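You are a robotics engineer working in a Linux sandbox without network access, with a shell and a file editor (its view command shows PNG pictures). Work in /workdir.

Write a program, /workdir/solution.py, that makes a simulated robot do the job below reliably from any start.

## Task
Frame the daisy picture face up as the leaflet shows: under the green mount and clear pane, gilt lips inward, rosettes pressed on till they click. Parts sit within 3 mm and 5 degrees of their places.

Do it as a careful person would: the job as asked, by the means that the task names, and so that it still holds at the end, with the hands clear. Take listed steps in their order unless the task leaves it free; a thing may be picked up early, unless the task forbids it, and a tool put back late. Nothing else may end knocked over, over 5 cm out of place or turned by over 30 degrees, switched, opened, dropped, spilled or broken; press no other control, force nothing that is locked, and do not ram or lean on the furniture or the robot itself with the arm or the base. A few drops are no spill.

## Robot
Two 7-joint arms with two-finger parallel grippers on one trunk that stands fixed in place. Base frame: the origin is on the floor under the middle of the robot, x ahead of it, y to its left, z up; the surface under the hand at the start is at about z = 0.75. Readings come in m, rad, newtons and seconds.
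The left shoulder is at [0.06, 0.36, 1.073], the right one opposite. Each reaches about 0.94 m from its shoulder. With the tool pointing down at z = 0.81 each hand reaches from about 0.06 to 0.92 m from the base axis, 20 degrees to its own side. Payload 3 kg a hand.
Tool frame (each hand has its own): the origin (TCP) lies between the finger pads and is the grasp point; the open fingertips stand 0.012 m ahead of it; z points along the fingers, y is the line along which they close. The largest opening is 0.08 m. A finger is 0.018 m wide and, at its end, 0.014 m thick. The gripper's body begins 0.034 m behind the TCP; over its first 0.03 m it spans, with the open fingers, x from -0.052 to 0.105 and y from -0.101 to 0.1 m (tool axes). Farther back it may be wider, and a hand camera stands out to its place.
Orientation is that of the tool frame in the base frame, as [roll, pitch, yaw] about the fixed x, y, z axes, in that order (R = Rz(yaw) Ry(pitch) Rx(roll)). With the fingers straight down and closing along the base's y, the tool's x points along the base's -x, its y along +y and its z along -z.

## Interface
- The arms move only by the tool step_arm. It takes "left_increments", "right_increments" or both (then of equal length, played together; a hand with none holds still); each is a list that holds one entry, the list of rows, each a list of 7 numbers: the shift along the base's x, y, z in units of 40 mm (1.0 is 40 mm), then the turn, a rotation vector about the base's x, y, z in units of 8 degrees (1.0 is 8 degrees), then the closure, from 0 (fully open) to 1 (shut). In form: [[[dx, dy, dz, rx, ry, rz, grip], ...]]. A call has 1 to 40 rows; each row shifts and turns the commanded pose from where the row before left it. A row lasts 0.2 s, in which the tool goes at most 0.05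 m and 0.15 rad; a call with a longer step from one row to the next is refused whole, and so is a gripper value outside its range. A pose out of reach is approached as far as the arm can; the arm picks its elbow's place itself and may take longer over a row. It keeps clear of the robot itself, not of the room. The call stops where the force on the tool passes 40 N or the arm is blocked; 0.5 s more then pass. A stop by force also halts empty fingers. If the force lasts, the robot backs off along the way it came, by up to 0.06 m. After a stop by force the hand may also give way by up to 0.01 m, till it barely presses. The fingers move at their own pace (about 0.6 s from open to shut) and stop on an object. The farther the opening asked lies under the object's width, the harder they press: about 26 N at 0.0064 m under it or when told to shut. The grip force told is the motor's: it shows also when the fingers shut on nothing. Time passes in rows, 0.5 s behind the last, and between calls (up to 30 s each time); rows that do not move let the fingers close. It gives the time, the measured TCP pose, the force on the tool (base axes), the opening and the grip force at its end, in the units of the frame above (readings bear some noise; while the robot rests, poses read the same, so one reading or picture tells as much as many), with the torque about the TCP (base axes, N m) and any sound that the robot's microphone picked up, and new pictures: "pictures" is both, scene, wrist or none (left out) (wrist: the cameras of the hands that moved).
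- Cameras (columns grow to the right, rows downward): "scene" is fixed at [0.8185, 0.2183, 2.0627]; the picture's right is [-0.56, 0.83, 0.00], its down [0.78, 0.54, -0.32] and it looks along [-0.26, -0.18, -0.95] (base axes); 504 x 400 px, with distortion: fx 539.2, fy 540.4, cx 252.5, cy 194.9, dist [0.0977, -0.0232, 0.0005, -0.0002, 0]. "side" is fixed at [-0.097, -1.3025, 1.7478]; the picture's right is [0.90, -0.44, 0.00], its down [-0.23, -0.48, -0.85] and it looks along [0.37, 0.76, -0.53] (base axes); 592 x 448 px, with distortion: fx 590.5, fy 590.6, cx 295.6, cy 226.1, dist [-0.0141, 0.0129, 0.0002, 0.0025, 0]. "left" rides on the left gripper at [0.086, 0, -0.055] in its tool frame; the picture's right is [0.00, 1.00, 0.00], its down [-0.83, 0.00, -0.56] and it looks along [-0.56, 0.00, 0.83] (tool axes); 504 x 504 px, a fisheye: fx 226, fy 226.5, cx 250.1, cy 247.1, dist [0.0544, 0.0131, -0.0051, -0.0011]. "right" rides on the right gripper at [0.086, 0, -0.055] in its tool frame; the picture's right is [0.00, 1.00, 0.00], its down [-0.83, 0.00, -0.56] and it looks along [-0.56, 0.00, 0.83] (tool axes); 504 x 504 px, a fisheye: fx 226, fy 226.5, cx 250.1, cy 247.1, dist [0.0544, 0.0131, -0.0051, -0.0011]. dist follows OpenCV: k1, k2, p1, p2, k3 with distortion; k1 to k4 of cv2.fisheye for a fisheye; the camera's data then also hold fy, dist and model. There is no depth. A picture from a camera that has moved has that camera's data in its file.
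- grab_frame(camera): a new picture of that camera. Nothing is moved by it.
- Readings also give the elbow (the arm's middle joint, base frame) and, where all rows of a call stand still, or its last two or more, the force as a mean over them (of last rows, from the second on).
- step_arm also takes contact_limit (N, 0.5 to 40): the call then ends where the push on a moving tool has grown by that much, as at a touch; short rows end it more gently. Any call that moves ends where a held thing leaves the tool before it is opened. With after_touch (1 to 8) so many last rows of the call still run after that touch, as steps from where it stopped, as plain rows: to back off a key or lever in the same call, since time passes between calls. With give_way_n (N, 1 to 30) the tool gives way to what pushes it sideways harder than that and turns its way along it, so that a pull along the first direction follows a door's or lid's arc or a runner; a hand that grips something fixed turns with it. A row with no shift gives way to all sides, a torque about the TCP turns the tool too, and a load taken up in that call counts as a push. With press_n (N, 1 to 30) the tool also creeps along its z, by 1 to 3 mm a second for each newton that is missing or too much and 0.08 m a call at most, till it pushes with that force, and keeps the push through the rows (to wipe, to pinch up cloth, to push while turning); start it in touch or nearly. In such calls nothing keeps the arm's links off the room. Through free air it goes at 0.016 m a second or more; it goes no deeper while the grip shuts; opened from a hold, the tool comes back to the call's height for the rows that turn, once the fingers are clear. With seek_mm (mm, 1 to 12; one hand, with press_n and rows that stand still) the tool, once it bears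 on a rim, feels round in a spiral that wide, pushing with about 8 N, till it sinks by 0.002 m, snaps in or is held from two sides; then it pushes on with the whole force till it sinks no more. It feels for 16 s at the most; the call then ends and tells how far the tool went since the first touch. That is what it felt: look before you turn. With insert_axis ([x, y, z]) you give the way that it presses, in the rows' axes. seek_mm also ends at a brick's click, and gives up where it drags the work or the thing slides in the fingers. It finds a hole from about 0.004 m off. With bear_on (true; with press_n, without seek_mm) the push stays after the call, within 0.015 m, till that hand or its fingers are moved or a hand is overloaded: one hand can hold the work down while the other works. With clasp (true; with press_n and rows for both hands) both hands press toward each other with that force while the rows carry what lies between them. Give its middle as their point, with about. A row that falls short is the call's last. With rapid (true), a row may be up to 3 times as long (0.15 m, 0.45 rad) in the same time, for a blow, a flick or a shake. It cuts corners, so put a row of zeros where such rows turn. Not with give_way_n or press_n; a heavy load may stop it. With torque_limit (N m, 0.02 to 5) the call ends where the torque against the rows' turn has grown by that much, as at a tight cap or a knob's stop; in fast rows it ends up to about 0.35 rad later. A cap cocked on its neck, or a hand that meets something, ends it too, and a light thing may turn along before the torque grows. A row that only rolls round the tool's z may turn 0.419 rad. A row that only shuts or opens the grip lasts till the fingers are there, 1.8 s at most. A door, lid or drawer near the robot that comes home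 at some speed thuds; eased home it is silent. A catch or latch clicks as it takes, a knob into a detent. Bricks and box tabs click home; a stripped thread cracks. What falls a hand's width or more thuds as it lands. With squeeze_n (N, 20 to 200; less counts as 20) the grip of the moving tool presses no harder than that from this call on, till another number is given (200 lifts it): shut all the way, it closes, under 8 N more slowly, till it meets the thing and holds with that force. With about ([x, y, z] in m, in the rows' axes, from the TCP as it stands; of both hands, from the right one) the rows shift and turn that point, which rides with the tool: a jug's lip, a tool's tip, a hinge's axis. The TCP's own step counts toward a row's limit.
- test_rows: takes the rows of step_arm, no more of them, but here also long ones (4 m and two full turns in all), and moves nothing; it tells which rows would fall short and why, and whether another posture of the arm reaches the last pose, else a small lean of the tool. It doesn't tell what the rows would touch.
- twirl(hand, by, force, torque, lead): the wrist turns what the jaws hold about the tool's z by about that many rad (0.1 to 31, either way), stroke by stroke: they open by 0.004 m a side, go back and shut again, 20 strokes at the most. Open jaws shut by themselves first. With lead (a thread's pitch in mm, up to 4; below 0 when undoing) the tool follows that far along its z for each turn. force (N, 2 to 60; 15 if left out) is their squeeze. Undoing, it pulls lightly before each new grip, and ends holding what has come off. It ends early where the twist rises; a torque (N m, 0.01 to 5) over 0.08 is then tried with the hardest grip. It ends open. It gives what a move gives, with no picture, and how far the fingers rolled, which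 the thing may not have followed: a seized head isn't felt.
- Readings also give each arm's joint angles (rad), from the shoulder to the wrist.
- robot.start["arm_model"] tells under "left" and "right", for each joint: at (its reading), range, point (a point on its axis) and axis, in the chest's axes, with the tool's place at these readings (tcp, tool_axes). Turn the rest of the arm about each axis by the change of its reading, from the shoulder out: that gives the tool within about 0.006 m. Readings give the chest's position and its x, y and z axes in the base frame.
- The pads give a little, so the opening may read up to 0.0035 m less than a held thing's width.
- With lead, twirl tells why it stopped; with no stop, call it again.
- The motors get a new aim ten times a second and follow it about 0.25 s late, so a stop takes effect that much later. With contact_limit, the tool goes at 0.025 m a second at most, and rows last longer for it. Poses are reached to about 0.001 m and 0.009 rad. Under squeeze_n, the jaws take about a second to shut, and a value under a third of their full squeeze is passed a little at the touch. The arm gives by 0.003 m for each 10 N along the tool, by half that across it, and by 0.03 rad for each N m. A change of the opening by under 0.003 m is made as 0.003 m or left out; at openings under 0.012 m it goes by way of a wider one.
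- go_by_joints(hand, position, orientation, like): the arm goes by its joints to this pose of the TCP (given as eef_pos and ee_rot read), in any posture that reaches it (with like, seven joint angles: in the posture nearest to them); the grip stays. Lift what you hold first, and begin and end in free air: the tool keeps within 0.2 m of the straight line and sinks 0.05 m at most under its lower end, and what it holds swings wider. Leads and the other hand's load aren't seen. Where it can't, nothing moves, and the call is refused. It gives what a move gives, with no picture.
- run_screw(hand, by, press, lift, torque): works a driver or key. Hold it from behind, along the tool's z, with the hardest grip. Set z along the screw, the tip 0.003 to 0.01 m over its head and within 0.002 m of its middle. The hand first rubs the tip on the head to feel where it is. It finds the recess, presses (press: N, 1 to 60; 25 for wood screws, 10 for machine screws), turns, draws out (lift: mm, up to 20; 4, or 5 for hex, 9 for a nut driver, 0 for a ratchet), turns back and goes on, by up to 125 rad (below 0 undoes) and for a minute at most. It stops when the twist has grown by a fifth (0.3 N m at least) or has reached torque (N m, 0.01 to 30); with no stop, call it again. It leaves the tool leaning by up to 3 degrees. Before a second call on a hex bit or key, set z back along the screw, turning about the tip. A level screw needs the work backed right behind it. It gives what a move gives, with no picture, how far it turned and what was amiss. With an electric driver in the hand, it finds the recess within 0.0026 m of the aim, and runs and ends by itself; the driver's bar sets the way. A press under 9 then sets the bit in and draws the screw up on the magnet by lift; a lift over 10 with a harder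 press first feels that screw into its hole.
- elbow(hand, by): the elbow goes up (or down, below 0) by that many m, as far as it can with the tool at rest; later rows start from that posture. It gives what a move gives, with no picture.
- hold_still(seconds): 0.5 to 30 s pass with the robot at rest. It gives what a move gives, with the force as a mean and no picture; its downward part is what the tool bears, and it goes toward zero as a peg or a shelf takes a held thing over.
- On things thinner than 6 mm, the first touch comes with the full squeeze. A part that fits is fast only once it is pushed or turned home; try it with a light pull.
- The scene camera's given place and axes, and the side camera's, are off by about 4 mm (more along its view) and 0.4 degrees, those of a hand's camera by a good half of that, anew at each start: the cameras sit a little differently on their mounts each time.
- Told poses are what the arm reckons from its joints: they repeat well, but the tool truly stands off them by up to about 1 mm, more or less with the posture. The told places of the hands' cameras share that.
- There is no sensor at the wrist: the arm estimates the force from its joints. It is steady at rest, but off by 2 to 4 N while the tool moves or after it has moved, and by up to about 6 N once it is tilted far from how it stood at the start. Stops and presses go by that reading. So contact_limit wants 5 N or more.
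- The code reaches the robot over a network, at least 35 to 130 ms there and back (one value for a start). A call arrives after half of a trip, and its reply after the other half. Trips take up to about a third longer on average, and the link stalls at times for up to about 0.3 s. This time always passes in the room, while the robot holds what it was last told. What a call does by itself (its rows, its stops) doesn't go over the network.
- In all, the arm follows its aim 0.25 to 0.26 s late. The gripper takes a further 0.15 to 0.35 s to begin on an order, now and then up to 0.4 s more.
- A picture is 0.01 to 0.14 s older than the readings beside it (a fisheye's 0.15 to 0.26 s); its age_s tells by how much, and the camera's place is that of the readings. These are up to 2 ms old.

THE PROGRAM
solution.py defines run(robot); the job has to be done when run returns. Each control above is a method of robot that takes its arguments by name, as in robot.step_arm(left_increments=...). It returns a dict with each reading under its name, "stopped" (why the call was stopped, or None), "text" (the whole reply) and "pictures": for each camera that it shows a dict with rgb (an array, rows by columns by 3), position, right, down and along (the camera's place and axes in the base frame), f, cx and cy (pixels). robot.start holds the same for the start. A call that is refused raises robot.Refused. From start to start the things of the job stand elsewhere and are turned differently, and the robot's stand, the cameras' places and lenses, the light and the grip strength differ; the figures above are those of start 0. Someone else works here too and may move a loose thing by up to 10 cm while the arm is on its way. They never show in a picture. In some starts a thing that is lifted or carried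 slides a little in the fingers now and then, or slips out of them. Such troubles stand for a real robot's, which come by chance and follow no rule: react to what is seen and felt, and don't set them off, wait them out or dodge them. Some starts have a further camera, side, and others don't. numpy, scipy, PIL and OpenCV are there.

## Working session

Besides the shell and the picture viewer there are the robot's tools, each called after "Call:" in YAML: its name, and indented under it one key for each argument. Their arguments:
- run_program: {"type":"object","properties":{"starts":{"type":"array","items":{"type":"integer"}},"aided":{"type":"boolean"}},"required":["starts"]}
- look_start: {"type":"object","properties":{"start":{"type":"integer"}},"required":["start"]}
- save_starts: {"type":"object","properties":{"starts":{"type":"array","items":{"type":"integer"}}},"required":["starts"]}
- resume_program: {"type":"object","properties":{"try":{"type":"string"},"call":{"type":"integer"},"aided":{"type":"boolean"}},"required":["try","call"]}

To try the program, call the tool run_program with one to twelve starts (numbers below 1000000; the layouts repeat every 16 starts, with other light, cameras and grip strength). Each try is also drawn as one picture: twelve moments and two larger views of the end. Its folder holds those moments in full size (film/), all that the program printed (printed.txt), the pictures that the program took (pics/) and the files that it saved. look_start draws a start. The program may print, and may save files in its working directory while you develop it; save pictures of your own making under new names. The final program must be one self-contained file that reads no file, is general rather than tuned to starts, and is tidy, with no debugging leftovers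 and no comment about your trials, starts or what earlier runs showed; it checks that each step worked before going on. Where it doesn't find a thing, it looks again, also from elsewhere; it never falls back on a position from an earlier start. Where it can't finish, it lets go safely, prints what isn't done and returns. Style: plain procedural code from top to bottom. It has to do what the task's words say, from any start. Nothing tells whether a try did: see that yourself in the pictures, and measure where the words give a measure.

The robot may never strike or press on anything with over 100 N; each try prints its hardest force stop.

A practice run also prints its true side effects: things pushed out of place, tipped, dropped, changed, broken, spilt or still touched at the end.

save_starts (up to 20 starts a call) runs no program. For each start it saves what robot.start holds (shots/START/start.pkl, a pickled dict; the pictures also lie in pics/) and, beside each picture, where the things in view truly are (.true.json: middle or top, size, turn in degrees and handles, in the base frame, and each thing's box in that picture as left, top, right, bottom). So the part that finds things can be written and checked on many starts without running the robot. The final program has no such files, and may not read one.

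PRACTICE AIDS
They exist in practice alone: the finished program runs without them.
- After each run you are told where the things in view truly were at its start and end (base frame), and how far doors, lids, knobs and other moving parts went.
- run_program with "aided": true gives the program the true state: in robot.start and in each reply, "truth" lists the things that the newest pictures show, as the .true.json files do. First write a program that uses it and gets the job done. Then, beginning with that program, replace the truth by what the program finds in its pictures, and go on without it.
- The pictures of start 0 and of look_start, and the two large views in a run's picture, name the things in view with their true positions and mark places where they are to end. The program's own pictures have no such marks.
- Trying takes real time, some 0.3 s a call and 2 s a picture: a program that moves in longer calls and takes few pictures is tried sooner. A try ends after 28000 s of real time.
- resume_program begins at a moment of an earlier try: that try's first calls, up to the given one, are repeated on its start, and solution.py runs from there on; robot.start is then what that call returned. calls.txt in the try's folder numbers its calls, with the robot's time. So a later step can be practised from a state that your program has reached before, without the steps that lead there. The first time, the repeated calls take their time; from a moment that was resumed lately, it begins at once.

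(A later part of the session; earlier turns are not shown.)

View /workdir/pics/m1.png

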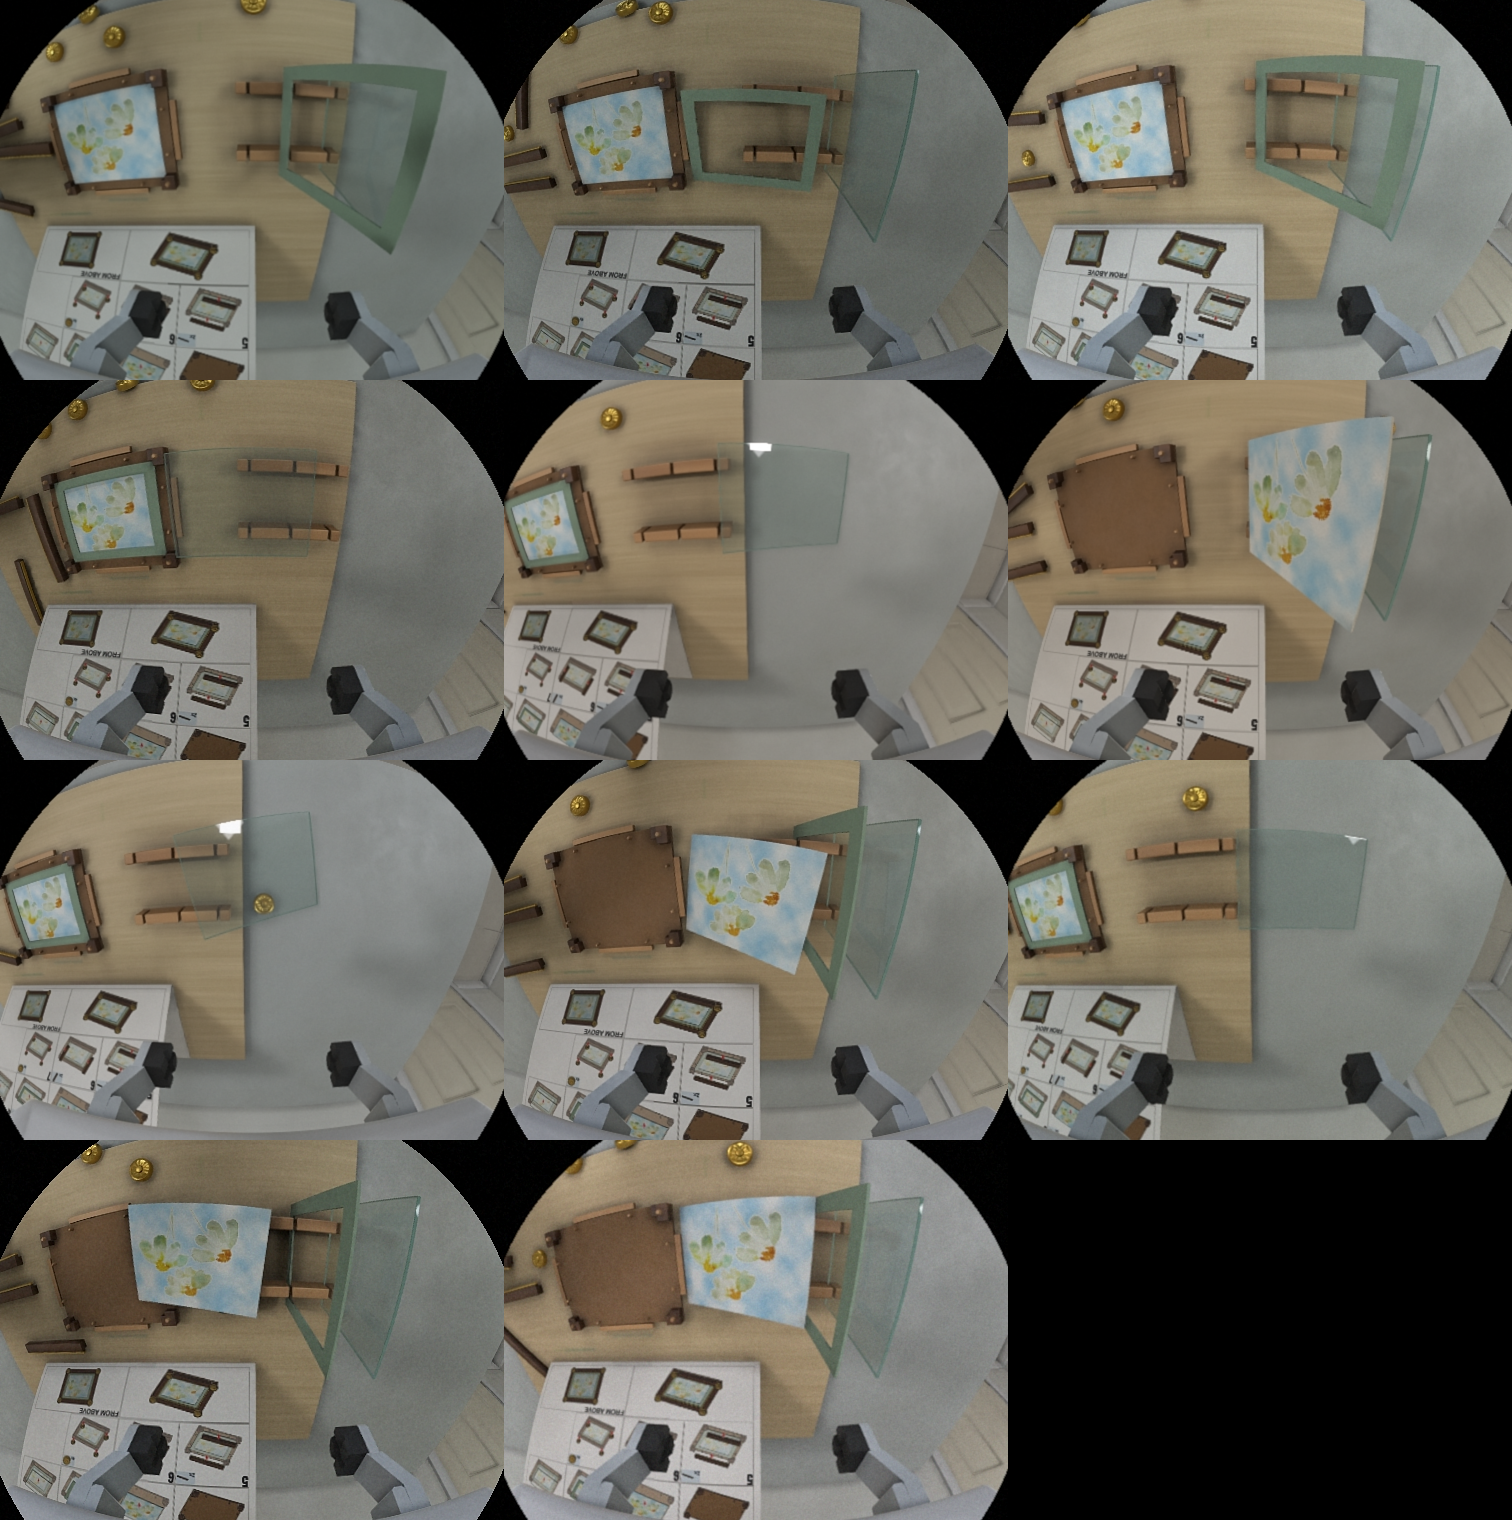

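```bash
cd /workdir && ls && cat mk.sh && wc -l src/*.py dev/*.py && cat src/a_head.py src/b_motion.py
```

```text
dev
mk.sh
mk_aided.sh
old
pics
runs
shots
solution.py
src
start0
tr.py
# mk.sh [extra.py]: development build with logging; mk.sh final: the plain build
if [ "$1" = final ]; then cat src/[a-f]*.py | grep -v '# DEV' > solution.py; else cat src/[a-f]*.py dev/trace.py $1 > solution.py; fi
python3 -m pyflakes solution.py 2>/dev/null; python3 -c "import ast;ast.parse(open('solution.py').read())"
    82 src/a_head.py
   165 src/b_motion.py
   245 src/c1_vision.py
   129 src/c2_find.py
   129 src/c3_look.py
   219 src/d_plan.py
   103 src/e_sheets.py
   179 src/f_job.py
    54 dev/aid.py
    35 dev/col.py
    17 dev/e1.py
    27 dev/e2.py
    44 dev/e3.py
    45 dev/e4.py
    17 dev/e5.py
    95 dev/e6.py
    82 dev/e7.py
   111 dev/e8.py
    39 dev/geo.py
    45 dev/lib0.py
    75 dev/lib1.py
    13 dev/mont.py
    22 dev/t1.py
     7 dev/t2.py
    13 dev/t3.py
    20 dev/t4.py
    27 dev/t5.py
    26 dev/t6.py
    16 dev/t7.py
    11 dev/t8.py
    25 dev/tplan.py
    52 dev/trace.py
    27 dev/vt.py
    11 dev/x1.py
    32 dev/x2.py
  2239 total
"""Frames the daisy picture as the leaflet shows.

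The picture, the mount and the pane go into the frame's back, the long and then the short rails go
onto their pins with the gilt lips inward, and the four rosettes are pressed on till they click.

Lengths are in metres and angles in degrees. A pose is a pair (position, rotation matrix). The frame's
own axes have their origin in the middle of the back's plate, x toward the leaflet and y toward the rack.
"""
import cv2
import numpy as np
from scipy.optimize import least_squares
from scipy.spatial.transform import Rotation

# The robot.
HANDS = ('left', 'right')
SHOULDER = {'left': np.array([0.06, 0.36]), 'right': np.array([0.06, -0.36])}
SIDE = {'left': 1, 'right': -1}
DOWN = np.diag([-1.0, 1.0, -1.0])
UP = np.array([0.0, 0.0, 1.0])
TIP = 0.012
NEAREST, FARTHEST = 0.27, 0.785
WIDE = 0.08

# The kit. Heights count from the top of the back's plate.
TABLE, BOARD, BLOCK, PEG, RACK = -0.018, -0.006, 0.014, 0.020, 0.027
SHEET = np.array([0.128, 0.168, 0.002])
PLAY, SLOPE = 0.001, 42
SHEETS = (('picture', 0.197), ('mount', 0.258), ('pane', 0.297))
SIZE = {'long rail': np.array([0.155, 0.022, 0.014]), 'short rail': np.array([0.115, 0.022, 0.014]),
        'rosette': np.array([0.029, 0.029, 0.012])}
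SEATS = {'long rail': [(0.069, 0, 0.007, 90), (-0.069, 0, 0.007, -90)],
         'short rail': [(0, 0.089, 0.007, 180), (0, -0.089, 0.007, 0)],
         'rosette': [(x, y, 0.021, 0) for x in (0.07, -0.07) for y in (0.09, -0.09)]}

MOST_STEPS, MOST_SETBACKS = 90, 5

# What is known of the robot and the room while the program runs.
state = {}


class Setback(Exception):
    """A step did not work out."""


def turned(yaw, pitch=0.0, roll=0.0):
    return Rotation.from_euler('ZYX', [yaw, pitch, roll], degrees=True).as_matrix()


def heading(vector):
    return np.degrees(np.arctan2(vector[1], vector[0]))


def wrapped(angle):
    return (angle + 180) % 360 - 180


def lean(part):
    return np.degrees(np.arccos(np.clip(part['R'][2, 2], -1, 1)))


def from_frame(point):
    origin, axes = state['frame']
    return origin + np.asarray(point, float) @ axes.T


def to_frame(point):
    origin, axes = state['frame']
    return (np.asarray(point, float) - origin) @ axes


def frame_yaw():
    return heading(state['frame'][1][:, 0])


def level(height):
    return state['frame'][0][2] + height


def seated():
    """The rails and rosettes that are in their places."""
    return [{'kind': kind, 'p': from_frame(seat[:3]), 'R': turned(frame_yaw() + seat[3])}
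            for kind, seats in SEATS.items() for seat in seats if seat not in state['free'][kind]]
# ---------------------------------------------------------------- moving the arms
# A hand's attitude is (yaw, pitch, roll) counted from fingers straight down, camera toward the robot.

def tool(hand):
    reading = state['reading']
    return np.array(reading[hand + '_eef_pos']), Rotation.from_euler('xyz', reading[hand + '_ee_rot']).as_matrix()


def tool_axes(attitude):
    return turned(*attitude) @ DOWN


def wrist_turn(hand, position, yaw):
    """How far the wrist stands from the middle of its range at this yaw."""
    return wrapped(yaw - heading(position[:2] - SHOULDER[hand]) + 45 * SIDE[hand])


def unwound(hand, position, attitude):
    """The same attitude, with the yaw counted through the wrist's range."""
    middle = heading(position[:2] - SHOULDER[hand]) - 45 * SIDE[hand]
    return np.array([middle + wrist_turn(hand, position, attitude[0]), *attitude[1:]])


def attitude_from(axes):
    return Rotation.from_matrix(axes @ DOWN).as_euler('ZYX', degrees=True)


def attitude_of(hand):
    position, axes = tool(hand)
    return unwound(hand, position, attitude_from(axes))


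def hand_for(held, point, axes):
    """The hand's pose that brings what it holds to a pose."""
    hand_axes = axes @ held[1].T
    return point - hand_axes @ held[0], attitude_from(hand_axes)


def within_reach(hand, position, yaw):
    distance = np.linalg.norm(position[:2] - SHOULDER[hand])
    return NEAREST <= distance <= FARTHEST and abs(wrist_turn(hand, position, yaw)) <= 150


def width_held(hand):
    return state['reading'][hand + '_opening']


def rows_through(hand, way, step, turn):
    """Rows from where the hand is through waypoints (position, attitude) or (position, attitude, opening)."""
    position, attitude, opening = tool(hand)[0], attitude_of(hand), state['opening'][hand]
    rows = []
    for waypoint in way:
        shift = waypoint[0] - position
        swing = unwound(hand, waypoint[0], waypoint[1]) - attitude
        spread = waypoint[2] - opening if len(waypoint) > 2 else 0.0
        count = int(np.ceil(max(np.linalg.norm(shift) / step, np.linalg.norm(swing) / turn, 1)))
        for _ in range(count):
            spin = Rotation.from_matrix(turned(*(attitude + swing / count)) @ turned(*attitude).T)
            position, attitude, opening = position + shift / count, attitude + swing / count, opening + spread / count
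            row = [*(shift / count / 0.04), *(spin.as_rotvec(degrees=True) / 8), np.clip(1 - opening / WIDE, 0, 1)]
            rows.append([float(value) for value in row])
    return rows


def play(hand, rows, **options):
    """Runs the rows and tells whether a touch ended them early."""
    for first in range(0, len(rows), 40):
        batch = rows[first:first + 40]
        reading = state['reading'] = state['robot'].step_arm(**{hand + '_increments': [batch]}, **options)
        state['opening'][hand] = WIDE * (1 - batch[-1][6])
        state['clicked'] |= 'snap' in reading['text'] or 'click' in reading['text']
        if reading['stopped']:
            if 'left the tool' in reading['stopped']:
                raise Setback('the part slipped out of the fingers')
            if 'contact_limit' not in options and 'press_n' not in options:
                raise Setback(f"the {hand} hand was stopped: {reading['stopped']}")
            return True
    return False


def move(hand, *way, step=0.04, turn=7.5, **options):
    touched = play(hand, rows_through(hand, way, step, turn), **options)
    if not options and 'out of reach' in state['reading']['text'] and np.linalg.norm(tool(hand)[0] - way[-1][0]) > 0.005:
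        raise Setback(f'the {hand} hand did not reach its place')
    return touched


def shift(hand, by, **options):
    return move(hand, (tool(hand)[0] + by, attitude_of(hand)), **options)


def settle(hand, position, attitude):
    """Takes out what is left of the error after a move."""
    for _ in range(2):
        off = np.abs(tool(hand)[0] - position).max()
        askew = np.abs(wrapped(attitude_of(hand) - attitude)).max()
        if off < 0.0004 and askew < 0.2:
            return
        move(hand, (position, attitude), step=0.005, turn=2)


def comes_down(hand, pose, step):
    """Lowers the hand gently and tells whether nothing was in the way."""
    return not move(hand, pose, step=step, contact_limit=7) or tool(hand)[0][2] < pose[0][2] + 0.002


def set_opening(hand, opening):
    if abs(opening - state['opening'][hand]) > 1e-6:
        play(hand, [[0.0] * 6 + [float(np.clip(1 - opening / WIDE, 0, 1))]])


def route(start, start_yaw, goal, goal_yaw, height):
    """Waypoints from one place to another at a height, turning only where the leaflet leaves room."""
    def clear_of_leaflet(point):
        x, y, _ = to_frame(point)
        return np.array([*from_frame([min(x, 0.02), y, 0])[:2], point[2]])

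    above_start, above_goal = np.array([*start[:2], max(height, start[2])]), np.array([*goal[:2], max(height, goal[2])])
    leave, arrive = clear_of_leaflet(above_start), clear_of_leaflet(above_goal)
    way = [(above_start, start_yaw), (leave, start_yaw), (0.75 * leave + 0.25 * arrive, start_yaw),
           (0.25 * leave + 0.75 * arrive, goal_yaw), (arrive, goal_yaw), (above_goal, goal_yaw), (goal, goal_yaw)]
    before = [start] + [point for point, _ in way]
    return [(point, (yaw, 0, 0)) for (point, yaw), last in zip(way, before)
            if np.linalg.norm(point - last) > 1e-6 or point is goal]


def park(hand):
    """Lifts the open hand and takes it out of the way."""
    if state['parked'][hand]:
        return
    position, attitude = tool(hand)[0], attitude_of(hand)
    rest = np.array([0.40, 0.55 * SIDE[hand], 1.05])
    outward = position[:2] - SHOULDER[hand]
    drawn_in = SHOULDER[hand] + outward * np.clip(np.linalg.norm(outward), 0.35, 0.7) / np.linalg.norm(outward)
    play(hand, rows_through(hand, [(np.array([*position[:2], max(position[2], 0.87)]), attitude),
                                   (np.array([*drawn_in, rest[2]]), attitude, WIDE), (rest, (0, 0, 0))], 0.045, 7.5))
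    state['parked'][hand] = True


def call_on(hand):
    """Gives the board to one hand."""
    park('left' if hand == 'right' else 'right')
    state['parked'][hand] = False
    state['frame'] = state['frames'].get(hand, state['frame'])


def travel(hand, goal, yaw):
    """Takes the empty hand to a place over the board, above all that stands on it."""
    call_on(hand)
    start = tool(hand)[0]
    over_sheets = state['laid'] < len(SHEETS) and max(to_frame(start)[1], to_frame(goal)[1]) > 0.06
    move(hand, *route(start, attitude_of(hand)[0], goal, yaw, level(0.22 if over_sheets else 0.07)))


def feel_height(hand, point, yaw, doubt=0.002):
    """Comes down on a point with shut fingers and tells how much higher its surface lies than expected."""
    set_opening(hand, 0)
    travel(hand, point + (TIP + 0.025) * UP, yaw)
    for limit in (6, 10):
        move(hand, (point + (TIP - 0.006 - doubt) * UP, (yaw, 0, 0)), step=0.0015, contact_limit=limit)
        excess = tool(hand)[0][2] - TIP - point[2]
        if excess < doubt:
            break
    shift(hand, 0.03 * UP, step=0.015)
    return excess
```

```bash
cd /workdir && cat src/c1_vision.py
```

```text
# ---------------------------------------------------------------- shapes
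# A shape is a list of convex solids, each of one material. A body is a shape at a pose.

NOTHING, WOOD, GOLD, SHEETING, MASKED = range(5)


def prism(outline, low, high, material):
    """An upright solid over a counter-clockwise outline: its bounding planes and points along its edges."""
    outline = np.array(outline, float)
    sides = np.roll(outline, -1, axis=0) - outline
    normals = np.column_stack([sides[:, 1], -sides[:, 0], np.zeros(len(sides))])
    edges = [(np.append(corner, z), np.append(side, 0)) for corner, side in zip(outline, sides) for z in (low, high)]
    edges += [(np.append(corner, low), (high - low) * UP) for corner in outline]
    points, tangents = [], []
    for start, span in edges:
        count = int(np.ceil(np.linalg.norm(span) / 0.003))
        points += [start + span * (i + 0.5) / count for i in range(count)]
        tangents += [span / np.linalg.norm(span)] * count
    return {'normals': np.vstack([normals, UP, -UP]), 'offsets': np.append((normals[:, :2] * outline).sum(1), [high, -low]),
            'points': np.array(points), 'tangents': np.array(tangents), 'material': material}


def box(middle, half, low, high, material):
    return prism(np.array(middle) + np.array([(1, 1), (-1, 1), (-1, -1), (1, -1)]) * half, low, high, material)


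def drum(middle, radius, low, high, material):
    return prism([middle + radius * turned(angle)[:2, 0] for angle in range(0, 360, 15)], low, high, material)


def rail_shape(length):
    """A rail about its middle, with x along it and the gilt lip toward y."""
    strips = ((-0.0095, 0.004, -0.007, 0.0, WOOD), (-0.0109, 0.0074, 0.0, 0.0068, WOOD), (0.0074, 0.0108, 0.0005, 0.006, GOLD))
    return [box((0, (near + far) / 2), (length / 2, (far - near) / 2), *rest) for near, far, *rest in strips]


CORNERS = [np.array([x, y]) for x in (1, -1) for y in (1, -1)]
SHAPE = {
    'long rail': rail_shape(SIZE['long rail'][0]),
    'short rail': rail_shape(SIZE['short rail'][0]),
    'rosette': [drum((0, 0), 0.0142, -0.0053, 0.0033, GOLD)],
    'sheet': [box((0, 0), SHEET[:2] / 2, -0.001, 0.001, SHEETING)],
    'back': [box((0, 0), (0.08, 0.1), BOARD, 0, WOOD)]
    + [box(corner * (0.069, 0.089), (0.0106, 0.0106), 0, BLOCK, WOOD) for corner in CORNERS]
    + [box(corner * (0.07, 0.09), (0.003, 0.003), BLOCK, PEG, MASKED) for corner in CORNERS],
    'cleats': [box((x, 0), (0.006, 0.052), BOARD, 0.001, MASKED) for x in (0.0845, -0.0845)]
    + [box((0, y), (0.042, 0.006), BOARD, 0.001, MASKED) for y in (0.1045, -0.1045)],
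    'rack': [box((x, 0.25), (0.01, 0.067), BOARD, RACK, MASKED) for x in (0.025, -0.045)],
    'leaflet': [prism([(0.145, BOARD), (0.35, BOARD), (0.28, 0.265)], -0.213, 0.213, MASKED)],
    'gripper': [box((-0.012, 0), (0.04, 0.105), -0.15, -0.033, MASKED)],
    'finger': [box((0, 0.008), (0.011, 0.009), -0.012, 0.014, MASKED), box((0, 0.018), (0.013, 0.019), -0.04, -0.002, MASKED)],
}


def body(part):
    return SHAPE[part['kind']], part['p'], part['R']


def fixtures():
    origin, axes = state['frame']
    return [(SHAPE['cleats'] + SHAPE['rack'], origin, axes), (SHAPE['leaflet'], origin, axes @ turned(0, 0, 90))]


def back():
    return SHAPE['back'], *state['frame']


def laid_sheets():
    return [(SHAPE['sheet'], from_frame([0, 0, (layer + 0.5) * SHEET[2]]), state['frame'][1]) for layer in range(state['laid'])]


def materials_met(origin, rays, bodies):
    """The material that each ray from a point meets first."""
    nearest, met = np.full(len(rays), np.inf), np.full(len(rays), NOTHING)
    for shape, position, axes in bodies:
        start, directions = (origin - position) @ axes, rays @ axes
        for solid in shape:
            facing = directions @ solid['normals'].T + 1e-15
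            crossing = (solid['offsets'] - solid['normals'] @ start) / facing
            enter = np.where(facing < 0, crossing, -np.inf).max(axis=1)
            hit = (0 < enter) & (enter < np.where(facing > 0, crossing, np.inf).min(axis=1)) & (enter < nearest)
            nearest[hit], met[hit] = enter[hit], solid['material']
    return met


# ---------------------------------------------------------------- pictures

def gripper_of(hand):
    position, axes = tool(hand)
    fingers = [(SHAPE['finger'], position + side * width_held(hand) / 2 * axes[:, 1], axes * (side, side, 1)) for side in (1, -1)]
    return [(SHAPE['gripper'], position, axes)] + fingers


def make_view(hand, picture):
    return {'hand': hand, 'picture': picture, 'gripper': gripper_of(hand),
            'rgb': cv2.GaussianBlur(picture['rgb'].astype(np.float32), (0, 0), 0.7) + 4}


def camera(view, correction=None):
    """A view's camera pose, with the shift and the turn found for that camera's mount."""
    picture = view['picture']
    correction = state['mount'][view['hand']] if correction is None else correction
    axes = np.column_stack([picture['right'], picture['down'], picture['along']])
    return picture['position'] + axes @ correction[:3], axes @ Rotation.from_rotvec(correction[3:]).as_matrix()


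def pixels(view, points):
    """Where points show in the fisheye picture, and whether they show at all."""
    picture = view['picture']
    position, axes = camera(view)
    local = (points - position) @ axes
    radius = np.hypot(local[..., 0], local[..., 1]) + 1e-12
    angle = np.arctan2(radius, local[..., 2])
    scale = angle * np.polyval([*picture['dist'][::-1], 1], angle ** 2) / radius
    u, v = picture['f'] * local[..., 0] * scale + picture['cx'], picture['fy'] * local[..., 1] * scale + picture['cy']
    rows, columns = view['rgb'].shape[:2]
    return u, v, (angle < 1.06) & (u > 1) & (u < columns - 2) & (v > 1) & (v < rows - 2)


def colours_at(view, points):
    """The colours at a two-way array of points, and where there are any."""
    u, v, shown = pixels(view, points)
    return cv2.remap(view['rgb'], u.astype(np.float32), v.astype(np.float32), cv2.INTER_LINEAR, borderMode=cv2.BORDER_REPLICATE), shown


def unmasked(view, points, bodies):
    origin = camera(view)[0]
    return (materials_met(origin, (points - origin).reshape(-1, 3), view['gripper'] + bodies) != MASKED).reshape(points.shape[:-1])


def grid(middle, axes, half, pitch):
    """Points over a rectangle; x counts down the rows and y along the columns."""
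    x, y = (pitch * np.arange(-round(reach / pitch), round(reach / pitch) + 1) for reach in half)
    return middle + x[:, None, None] * axes[:, 0] + y[None, :, None] * axes[:, 1]


def balance(view):
    """Scales a view's colours so that the bare board reads one in each of them."""
    points = grid(from_frame([0.09, 0, BOARD]), state['frame'][1], (0.25, 0.32), 0.01)
    colours, shown = colours_at(view, points)
    outside = (np.abs(to_frame(points)[..., :2]) > (0.1, 0.12)).any(axis=-1)
    bare = colours[shown & outside & unmasked(view, points, fixtures())]
    if len(bare) > 60:
        state['board_colour'][view['hand']] = np.median(bare, axis=0)
    view['rgb'] = view['rgb'] / state['board_colour'][view['hand']]
    return view


def likeness(colours):
    """How much colours look like dark wood, like gold and like the blue or green of a sheet, each from 0 to 1."""
    red, blue = np.log(colours[..., 0] / colours[..., 1]), np.log(colours[..., 2] / colours[..., 1])
    return {WOOD: np.clip((red + 0.62 * blue - 0.02) / 0.06, 0, 1),
            GOLD: np.clip((-blue - 0.1) / 0.2, 0, 1) * np.clip((red + 0.06) / 0.06, 0, 1),
            SHEETING: np.clip((-red - 0.15) / 0.06, 0, 1)}


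# ---------------------------------------------------------------- fitting shapes to pictures

PIXEL = 1 / 226
CONTRAST = np.array([(0, 0, 0), (2.0, -3.5, 0.5), (0.5, 1.5, -2.0), (0, 0, 0)], np.float32)


def trace_edges(view, targets, others, span):
    """Seeks the targets' outlines within some pixels of where they should be.

    Gives the outline points that should show, which of them were found, and for each the plane through
    the camera, in the camera's axes, in which the edge was seen.
    """
    origin, axes = camera(view)
    points = np.vstack([position + solid['points'] @ turn.T for shape, position, turn in targets for solid in shape])
    tangents = np.vstack([solid['tangents'] @ turn.T for shape, _, turn in targets for solid in shape])
    own = np.concatenate([[solid['material']] * len(solid['points']) for shape, _, _ in targets for solid in shape])
    rays = (points - origin) / np.linalg.norm(points - origin, axis=1, keepdims=True)
    outward = np.cross(tangents, rays)
    usable = (own != MASKED) & (np.linalg.norm(outward, axis=1) > 0.2) & pixels(view, points)[2]
    points, tangents, own, rays, outward = (each[usable] for each in (points, tangents, own, rays, outward))
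    outward *= PIXEL / np.linalg.norm(outward, axis=1, keepdims=True)
    bodies = view['gripper'] + targets + others
    met = np.array([materials_met(origin, rays + step * outward, bodies) for step in (-2, -0.05, 0.05, 2)])
    flip = met[2] == own
    met[:, flip], outward[flip] = met[::-1, flip], -outward[flip]
    usable = (met[1] == own) & (met[2] != own) & (met[3] == met[2]) & (met != MASKED).all(axis=0)
    usable &= (own != WOOD) | ((met[2] != GOLD) & (met[0] == WOOD))
    points, tangents, own, rays, outward = (each[usable] for each in (points, tangents, own, rays, outward))
    if len(points) == 0:
        return points, np.zeros(0, bool), points
    steps = np.arange(-span - 1.5, span + 1.6, 0.5)
    colours, shown = colours_at(view, origin + rays[:, None] + steps[:, None] * outward[:, None])
    change, steps = colours[:, :-4] - colours[:, 4:], steps[2:-2]
    fall = np.where(own[:, None] == SHEETING, 2.5 * np.linalg.norm(change / (colours[:, :-4] + colours[:, 4:]), axis=2),
                    np.einsum('nsc,nc->ns', change, CONTRAST[own]))
    peaks = (fall[:, 1:-1] >= fall[:, :-2]) & (fall[:, 1:-1] > fall[:, 2:])
    rating = np.where(peaks, fall[:, 1:-1], 0) * np.exp(-0.5 * (steps[1:-1] / span) ** 2)
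    rows, best = np.arange(len(points)), rating.argmax(axis=1) + 1
    before, at, after = (fall[rows, best + k] for k in (-1, 0, 1))
    offset = steps[best] + 0.25 * (after - before) / np.maximum(2 * at - before - after, 1e-6)
    found = (rating.max(axis=1) > 0) & (at > 0.1) & shown[rows, best + 2]
    planes = np.cross(tangents, rays + offset[:, None] * outward)
    planes *= (np.sign((planes * outward).sum(axis=1)) / np.linalg.norm(planes, axis=1))[:, None]
    return points, found, planes @ axes


def fit(views, targets, others, doubt, spans, mount_doubt=None):
    """Moves the targets as one till their outlines lie on the edges in the pictures.

    The doubt tells how far the first target may be off, along and about its own axes. With a doubt
    about the mount, the camera is corrected too. Gives that target's pose and the share of the outline seen.
    """
    hand, (_, pivot, start_axes) = views[0]['hand'], targets[0]
    scale = np.array([*doubt[:3], *np.radians(doubt[3:]), 0.5])
    if mount_doubt:
        scale = np.array([*scale, *[mount_doubt[0]] * 3, *[np.radians(mount_doubt[1])] * 3])
    guess = np.zeros(len(scale))

    def motion(values):
        shift, spin = (values[:6] * scale[:6]).reshape(2, 3) @ start_axes.T
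        return pivot + shift, Rotation.from_rotvec(spin).as_matrix()

    def misfit(values, edges):
        position, turn = motion(values)
        errors = []
        for view, points, planes in edges:
            origin, axes = camera(view, values[7:] * scale[7:] if mount_doubt else None)
            rays = (position + points @ turn.T - origin) @ axes
            errors.append((planes * rays).sum(axis=1) / np.linalg.norm(rays, axis=1) / PIXEL + values[6] * scale[6])
        return np.concatenate(errors)

    def cost(values, edges, slack):
        errors = misfit(values, edges)
        return np.append(np.sign(errors) * slack * np.sqrt(np.log1p((errors / slack) ** 2)), values)

    for span in spans:
        position, turn = motion(guess)
        moved = [(shape, position + turn @ (place - pivot), turn @ axes) for shape, place, axes in targets]
        traced = [(view, *trace_edges(view, moved, others, span)) for view in views]
        edges = [(view, (points[found] - position) @ turn, planes[found]) for view, points, found, planes in traced]
        guess = least_squares(cost, guess, args=(edges, span / 4), method='lm', xtol=1e-4).x
        if mount_doubt:
            state['mount'][hand] = guess[7:] * scale[7:]
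    position, turn = motion(guess)
    expected = sum(len(points) for _, points, _, _ in traced)
    state['debug'] = (traced, misfit(guess, edges), guess[6] * scale[6])  # DEV
    return (position, turn @ start_axes), (np.abs(misfit(guess, edges)) < 1.0).sum() / max(expected, 30)
```

```bash
cd /workdir && cat src/c2_find.py src/c3_look.py
```

```text
# ---------------------------------------------------------------- picking things out of pictures

FIRM = 1e-5


def mean_over(image, rows, columns):
    return cv2.blur(image.astype(np.float32), (columns, rows), borderType=cv2.BORDER_CONSTANT)


def spot_back(view):
    """The pose of the patch, as large as the back, that is darkest and reddest against its surroundings."""
    best = (-np.inf, None)
    for yaw in range(-15, 16, 5):
        points = grid(np.array([0.6, 0, 0.75 - TABLE]), turned(yaw), (0.4, 0.5), 0.004)
        colours, shown = colours_at(view, points)
        shown &= unmasked(view, points, [])
        logs = np.log(colours)
        rating = np.where(mean_over(shown, 47, 57) > 0.99, np.inf, -np.inf)
        for tone in ((logs[..., 0] - logs[..., 1]) / 0.14, -logs.mean(axis=-1) / 0.4):
            rating = np.minimum(rating, mean_over(tone, 41, 51) - mean_over(tone * shown, 55, 65) / (mean_over(shown, 55, 65) + 1e-6))
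        if rating.max() > best[0]:
            best = (rating.max(), (points[np.unravel_index(rating.argmax(), rating.shape)], turned(yaw)))
    return best[1]


def plan_view(view, height):
    """What a picture shows of wood and of gold around the camera, laid flat at a height in 2 mm squares."""
    origin, axes = camera(view)
    middle = np.array([*(origin + 0.15 * axes[:, 2])[:2], level(height)])
    points = grid(middle, np.eye(3), (0.28, 0.28), 0.002)
    colours, shown = colours_at(view, points)
    shown &= unmasked(view, points, fixtures()[1:])
    shown &= np.linalg.norm(points[..., :2] - origin[:2], axis=-1) < 1.7 * (origin[2] - middle[2])
    looks = likeness(colours)
    return middle, (looks[WOOD] * shown).astype(np.float32), (looks[GOLD] * shown).astype(np.float32)


def peaks_of(rating, least):
    if rating.max() <= least:
        return []
    rows, columns = np.nonzero((rating > least) & (rating >= cv2.dilate(rating, np.ones((9, 9)))))
    return [(float(rating[row, column]), 0.002 * (np.array([row, column, 0]) - [len(rating) // 2] * np.array([1, 1, 0])))
            for row, column in zip(rows, columns)]


def spot_rails(view, height):
    """Guesses at rails: bars of dark wood with a gilt line down one side."""
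    middle, wood, gold = plan_view(view, height)
    found = []
    for yaw in range(0, 180, 3):
        turn = cv2.getRotationMatrix2D((len(wood) // 2, len(wood) // 2), -yaw, 1)
        bar = mean_over(cv2.warpAffine(wood, turn, wood.shape), 3, 7)
        line = mean_over(cv2.dilate(cv2.warpAffine(gold, turn, gold.shape), np.ones((1, 3))), 9, 1)
        for side in (1, -1):
            local = np.minimum(np.roll(bar, side, axis=1), np.roll(np.minimum(2 * line, 1), -5 * side, axis=1))
            for kind in ('long rail', 'short rail'):
                half = int(SIZE[kind][0] / 0.004)
                weakest = cv2.erode(local, np.ones((2 * half - 7, 1)))
                beyond = np.maximum(np.roll(local, half + 7, axis=0), np.roll(local, -half - 7, axis=0))
                rating = 0.6 * mean_over(local, 2 * half + 1, 1) + 0.4 * weakest - 0.4 * beyond
                found += [{'kind': kind, 'rating': value, 'p': middle + turned(yaw) @ offset - 0.007 * UP,
                           'R': turned(yaw + 90 - 90 * side)} for value, offset in peaks_of(rating, 0.55)]
    return found


def spot_rosettes(view):
    """Guesses at rosettes: patches of gold as large as one."""
    middle, _, gold = plan_view(view, 0.0)
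    disc = cv2.getStructuringElement(cv2.MORPH_ELLIPSE, (13, 13)).astype(np.float32)
    rating = cv2.filter2D(cv2.GaussianBlur(gold, (0, 0), 1.5), -1, disc / disc.sum())
    return [{'kind': 'rosette', 'rating': value, 'p': middle + offset, 'R': np.eye(3)} for value, offset in peaks_of(rating, 0.65)]


def surroundings(part):
    """All that may hide a part or run into its outline."""
    near = [other for other in state['loose'] + seated() if other is not part and np.linalg.norm(other['p'] - part['p']) < 0.18]
    return fixtures() + [back()] + laid_sheets() + [body(other) for other in near]


def fit_part(part, views, spans):
    """Corrects a part's pose from pictures and tells how much of its outline they bear out."""
    shape, others, rosette = SHAPE[part['kind']], surroundings(part), part['kind'] == 'rosette'
    spin = FIRM if rosette else 5
    flat = (shape, part['p'], turned(heading(part['R'][:, 0])))
    (position, axes), share = fit(views, [flat], others, (0.01, 0.01, 0.01, FIRM, FIRM, spin), spans)
    for ground in (BOARD, TABLE):
        resting = level(ground) + SIZE[part['kind']][2] / 2
        if abs(position[2] - resting) < 0.003:
            flat = (shape, np.array([*position[:2], resting]), axes)
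            (position, axes), share = fit(views, [flat], others, (0.01, 0.01, FIRM, FIRM, FIRM, spin), spans[-2:])
    part.update(p=position, R=axes)
    if share < 0.85:
        needed = share + 0.1
        tilts = [turned(frame_yaw() + yaw, 40) for yaw in (180, 90, -90, 0)] if rosette else [axes]
        for tilt in tilts:
            pose, tilted_share = fit(views, [(shape, position, tilt)], others, (0.01, 0.01, 0.01, 15, 15, spin), spans)
            if tilted_share > needed:
                part.update(p=pose[0], R=pose[1])
                share = needed = tilted_share
    return share


def sunken(part):
    """Whether a part would have to lie inside the frame's plate or the table."""
    x, y, z = to_frame(part['p'])
    return z - SIZE[part['kind']][2] / 2 < (0 if abs(x) < 0.08 and abs(y) < 0.1 else TABLE) - 0.005


def taken_for(guess, part):
    """Whether a guess only repeats a part that is known already."""
    if gaps([footprint(guess)], [footprint(part)]).min() > -0.004:
        return False
    rosettes = (guess['kind'] == 'rosette') + (part['kind'] == 'rosette')
    return rosettes == 2 or guess['rating'] < 0.7 or (rosettes == 0 and abs(guess['R'][:, 0] @ part['R'][:, 0]) > 0.95)


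def pick_out_parts(views):
    """Renews the list of loose parts from pictures."""
    guesses = []
    for view in views:
        guesses += spot_rosettes(view) + spot_rails(view, BOARD + 0.012)
    state['loose'] = []
    for guess in sorted(guesses, key=lambda guess: -guess['rating']):
        if not any(taken_for(guess, part) for part in state['loose'] + seated()):
            state['loose'].append(dict(guess, seen_by=set()))
    for part in state['loose']:
        part['share'] = fit_part(part, views, (10, 5, 2.5, 2))
    likely = sorted((part for part in state['loose'] if part['share'] > 0.5 and not sunken(part)), key=lambda part: -part['share'])
    state['loose'] = [part for kind in SEATS for part in [part for part in likely if part['kind'] == kind][:len(state['free'][kind])]]


# ---------------------------------------------------------------- looking

LOOKOUTS = ((0.52, 0.06, 1.04), (0.42, 0.16, 1.08), (0.62, -0.04, 1.08))
ROUNDS = (
    (('left', -0.04, 0.27, 0), ('left', -0.04, 0.05, -60), ('right', -0.04, -0.1, 0), ('right', -0.04, -0.32, 0), ('right', 0, -0.2, 90)),
    (('right', -0.06, -0.42, 45), ('right', -0.12, -0.12, 120), ('right', 0.02, 0.02, 0),
     ('left', -0.12, 0.08, -120), ('left', 0.02, 0.2, -90), ('left', -0.06, 0.42, -45)))


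def snap(hand):
    state['reading'] = state['robot'].hold_still(seconds=0.5)
    return make_view(hand, state['robot'].grab_frame(camera=hand)['pictures'][hand])


def look_from(hand, point, yaw):
    """A picture from as near to a place as the hand gets with ease."""
    outward = point[:2] - SHOULDER[hand]
    distance = np.linalg.norm(outward)
    travel(hand, np.array([*(SHOULDER[hand] + outward * np.clip(distance, 0.36, 0.77) / distance), point[2]]), yaw)
    return balance(snap(hand))


def find_frame(hand):
    """Finds the frame's back, feels how high its plate lies and corrects the hand's camera on its outline."""
    call_on(hand)
    state['mount'][hand] = np.zeros(6)
    for x, y, z in LOOKOUTS:
        move(hand, (np.array([x, y * SIDE[hand], z]), (0, 0, 0), WIDE))
        view = snap(hand)
        state['frame'] = spot_back(view)
        state['frame'], share = fit([balance(view)], [back()], fixtures(), (0.01, 0.01, 0.005, FIRM, FIRM, 4), (8, 4, 2))
        if share > 0.7:
            break
    else:
        raise Setback("the frame's back is not to be seen")
    yaws = frame_yaw() + SIDE[hand] * np.array([20, -70, -160])
    views = [look_from(hand, from_frame([0, 0, 0.085]) + 0.035 * turned(yaw)[:, 0], yaw) for yaw in yaws]
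    plate = from_frame([0, 0, feel_height(hand, from_frame([0, 0, 0]), yaws[-1], 0.015)])
    pose, share = fit(views, [(SHAPE['back'], plate, state['frame'][1])], fixtures(),
                      (0.01, 0.01, FIRM, FIRM, FIRM, 3), (14, 7, 3, 2), (0.004, 0.5))
    if share < 0.6:
        raise Setback("the frame's back does not show clearly")
    state['frame'] = state['frames'][hand] = pose


def follow_frame(view, others):
    """Keeps the frame's pose true to a picture, as the board may have been nudged."""
    targets = [back()] + [body(part) for part in seated()]
    pose, share = fit([view], targets, fixtures() + laid_sheets() + others, (0.002, 0.002, 0.0003, FIRM, FIRM, 0.7), (6, 3, 2))
    if share > 0.4:
        state['frame'] = state['frames'][view['hand']] = pose
    return share > 0.4


def find_racked_sheet(slot):
    """The pose of the sheet that stands in a slot, or None."""
    set_opening('left', WIDE)
    upright = state['frame'][1] @ turned(0, 0, 90)
    for x, y, z in ((0.04, -0.07, 0.225), (0.0, -0.1, 0.2), (-0.04, -0.06, 0.24)):
        view = look_from('left', from_frame([x, slot + y, z]), frame_yaw())
        for off in (0, 0.015, -0.015, 0.03, -0.03):
            sheet = (SHAPE['sheet'], from_frame([off - 0.01, slot, SHEET[1] / 2 - 0.001]), upright)
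            pose, share = fit([view], [sheet], fixtures(), (0.01, FIRM, 0.002, 2, FIRM, FIRM), (12, 6, 3, 2))
            if share > 0.65:
                return pose
    return None


def look_at_held_sheet(held, edge):
    """Measures with the right hand's camera how the left hand holds the sheet that hangs over the frame."""
    (position, axes), facing = tool('left'), frame_yaw() + (90 if edge == 0 else -90 if edge == 180 else 135)
    offset = state['frames']['right'][0] - state['frame'][0]
    state['parked']['right'] = False
    move('right', (from_frame([0, -0.15, 0.23]), (facing, 0, 0), WIDE))
    view = balance(snap('right'))
    park('right')
    view['gripper'] += gripper_of('left')
    sheet = (SHAPE['sheet'], position + axes @ held[0] + offset, axes @ held[1] @ turned(-edge))
    (middle, own), share = fit([view], [sheet], fixtures(), (0.004, 0.004, 0.001, 0.3, 0.3, 2), (10, 5, 3, 2))
    note('  sheet in hand', '%.2f' % share, mm(sheet[2].T @ (middle - sheet[1])), np.round(Rotation.from_matrix(sheet[2].T @ own).as_rotvec(degrees=True), 1), mm(offset))  # DEV
    return held


def survey():
    """Looks over the board till all the loose parts are found, from further places if need be."""
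    views = []
    for places in ROUNDS:
        for hand, x, y, yaw in places:
            call_on(hand)
            set_opening(hand, WIDE)
            views.append(look_from(hand, from_frame([x, y, 0.17]), frame_yaw() + yaw))
        pick_out_parts(views)
        if len(state['loose']) == sum(len(seats) for seats in state['free'].values()):
            break
    state['surveyed'] = True


def look_at_part(hand, part, grasp):
    """Measures a part from close by, just before it is taken."""
    call_on(hand)
    set_opening(hand, 0.06)
    across = turned(grasp['yaw'])[:, 1]
    aside = -0.05 * np.sign(across @ (part['p'] - state['frame'][0])) * across
    views = [look_from(hand, grasp['position'] + offset, grasp['yaw']) for offset in (aside + 0.09 * UP, 0.05 * UP)]
    part['share'] = fit_part(part, views, (10, 5, 2.5, 2))
    if part['share'] < 0.55 or sunken(part):
        raise Setback(f"the {part['kind']} is not where it was seen")
    part['seen_by'].add(hand)


def look_at_held(plan):
    """Measures the frame and the part that hangs over it in one picture; gives the part's pose in the tool's axes."""
    hand, part, grasp = plan['hand'], plan['part'], plan['grasp']
    view, (position, axes) = balance(snap(hand)), tool(hand)
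    turn = axes @ tool_axes((grasp['yaw'], 0, 0)).T
    middle, own = position + turn @ (part['p'] - grasp['position']), turn @ part['R']
    if part['kind'] == 'rosette':
        own, doubt = axes @ DOWN, (0.0005, 0.001, 0.003, FIRM, FIRM, FIRM)
    else:
        doubt = (0.001, 0.001, 0.003, FIRM, 1.5, 0.7)
    pose, share = fit([view], [(SHAPE[part['kind']], middle, own)], surroundings(part), doubt, (10, 5, 2.5, 2))
    if share < 0.4:
        raise Setback(f"the {part['kind']} does not show in the fingers")
    half = SIZE[part['kind']] / 2 + 0.001
    loose = [body(other) for other in state['loose'] if other is not part]
    follow_frame(view, loose + [([box((0, 0), half[:2], -half[2], half[2], MASKED)], *pose)])
    return axes.T @ (pose[0] - position), axes.T @ pose[1]
```

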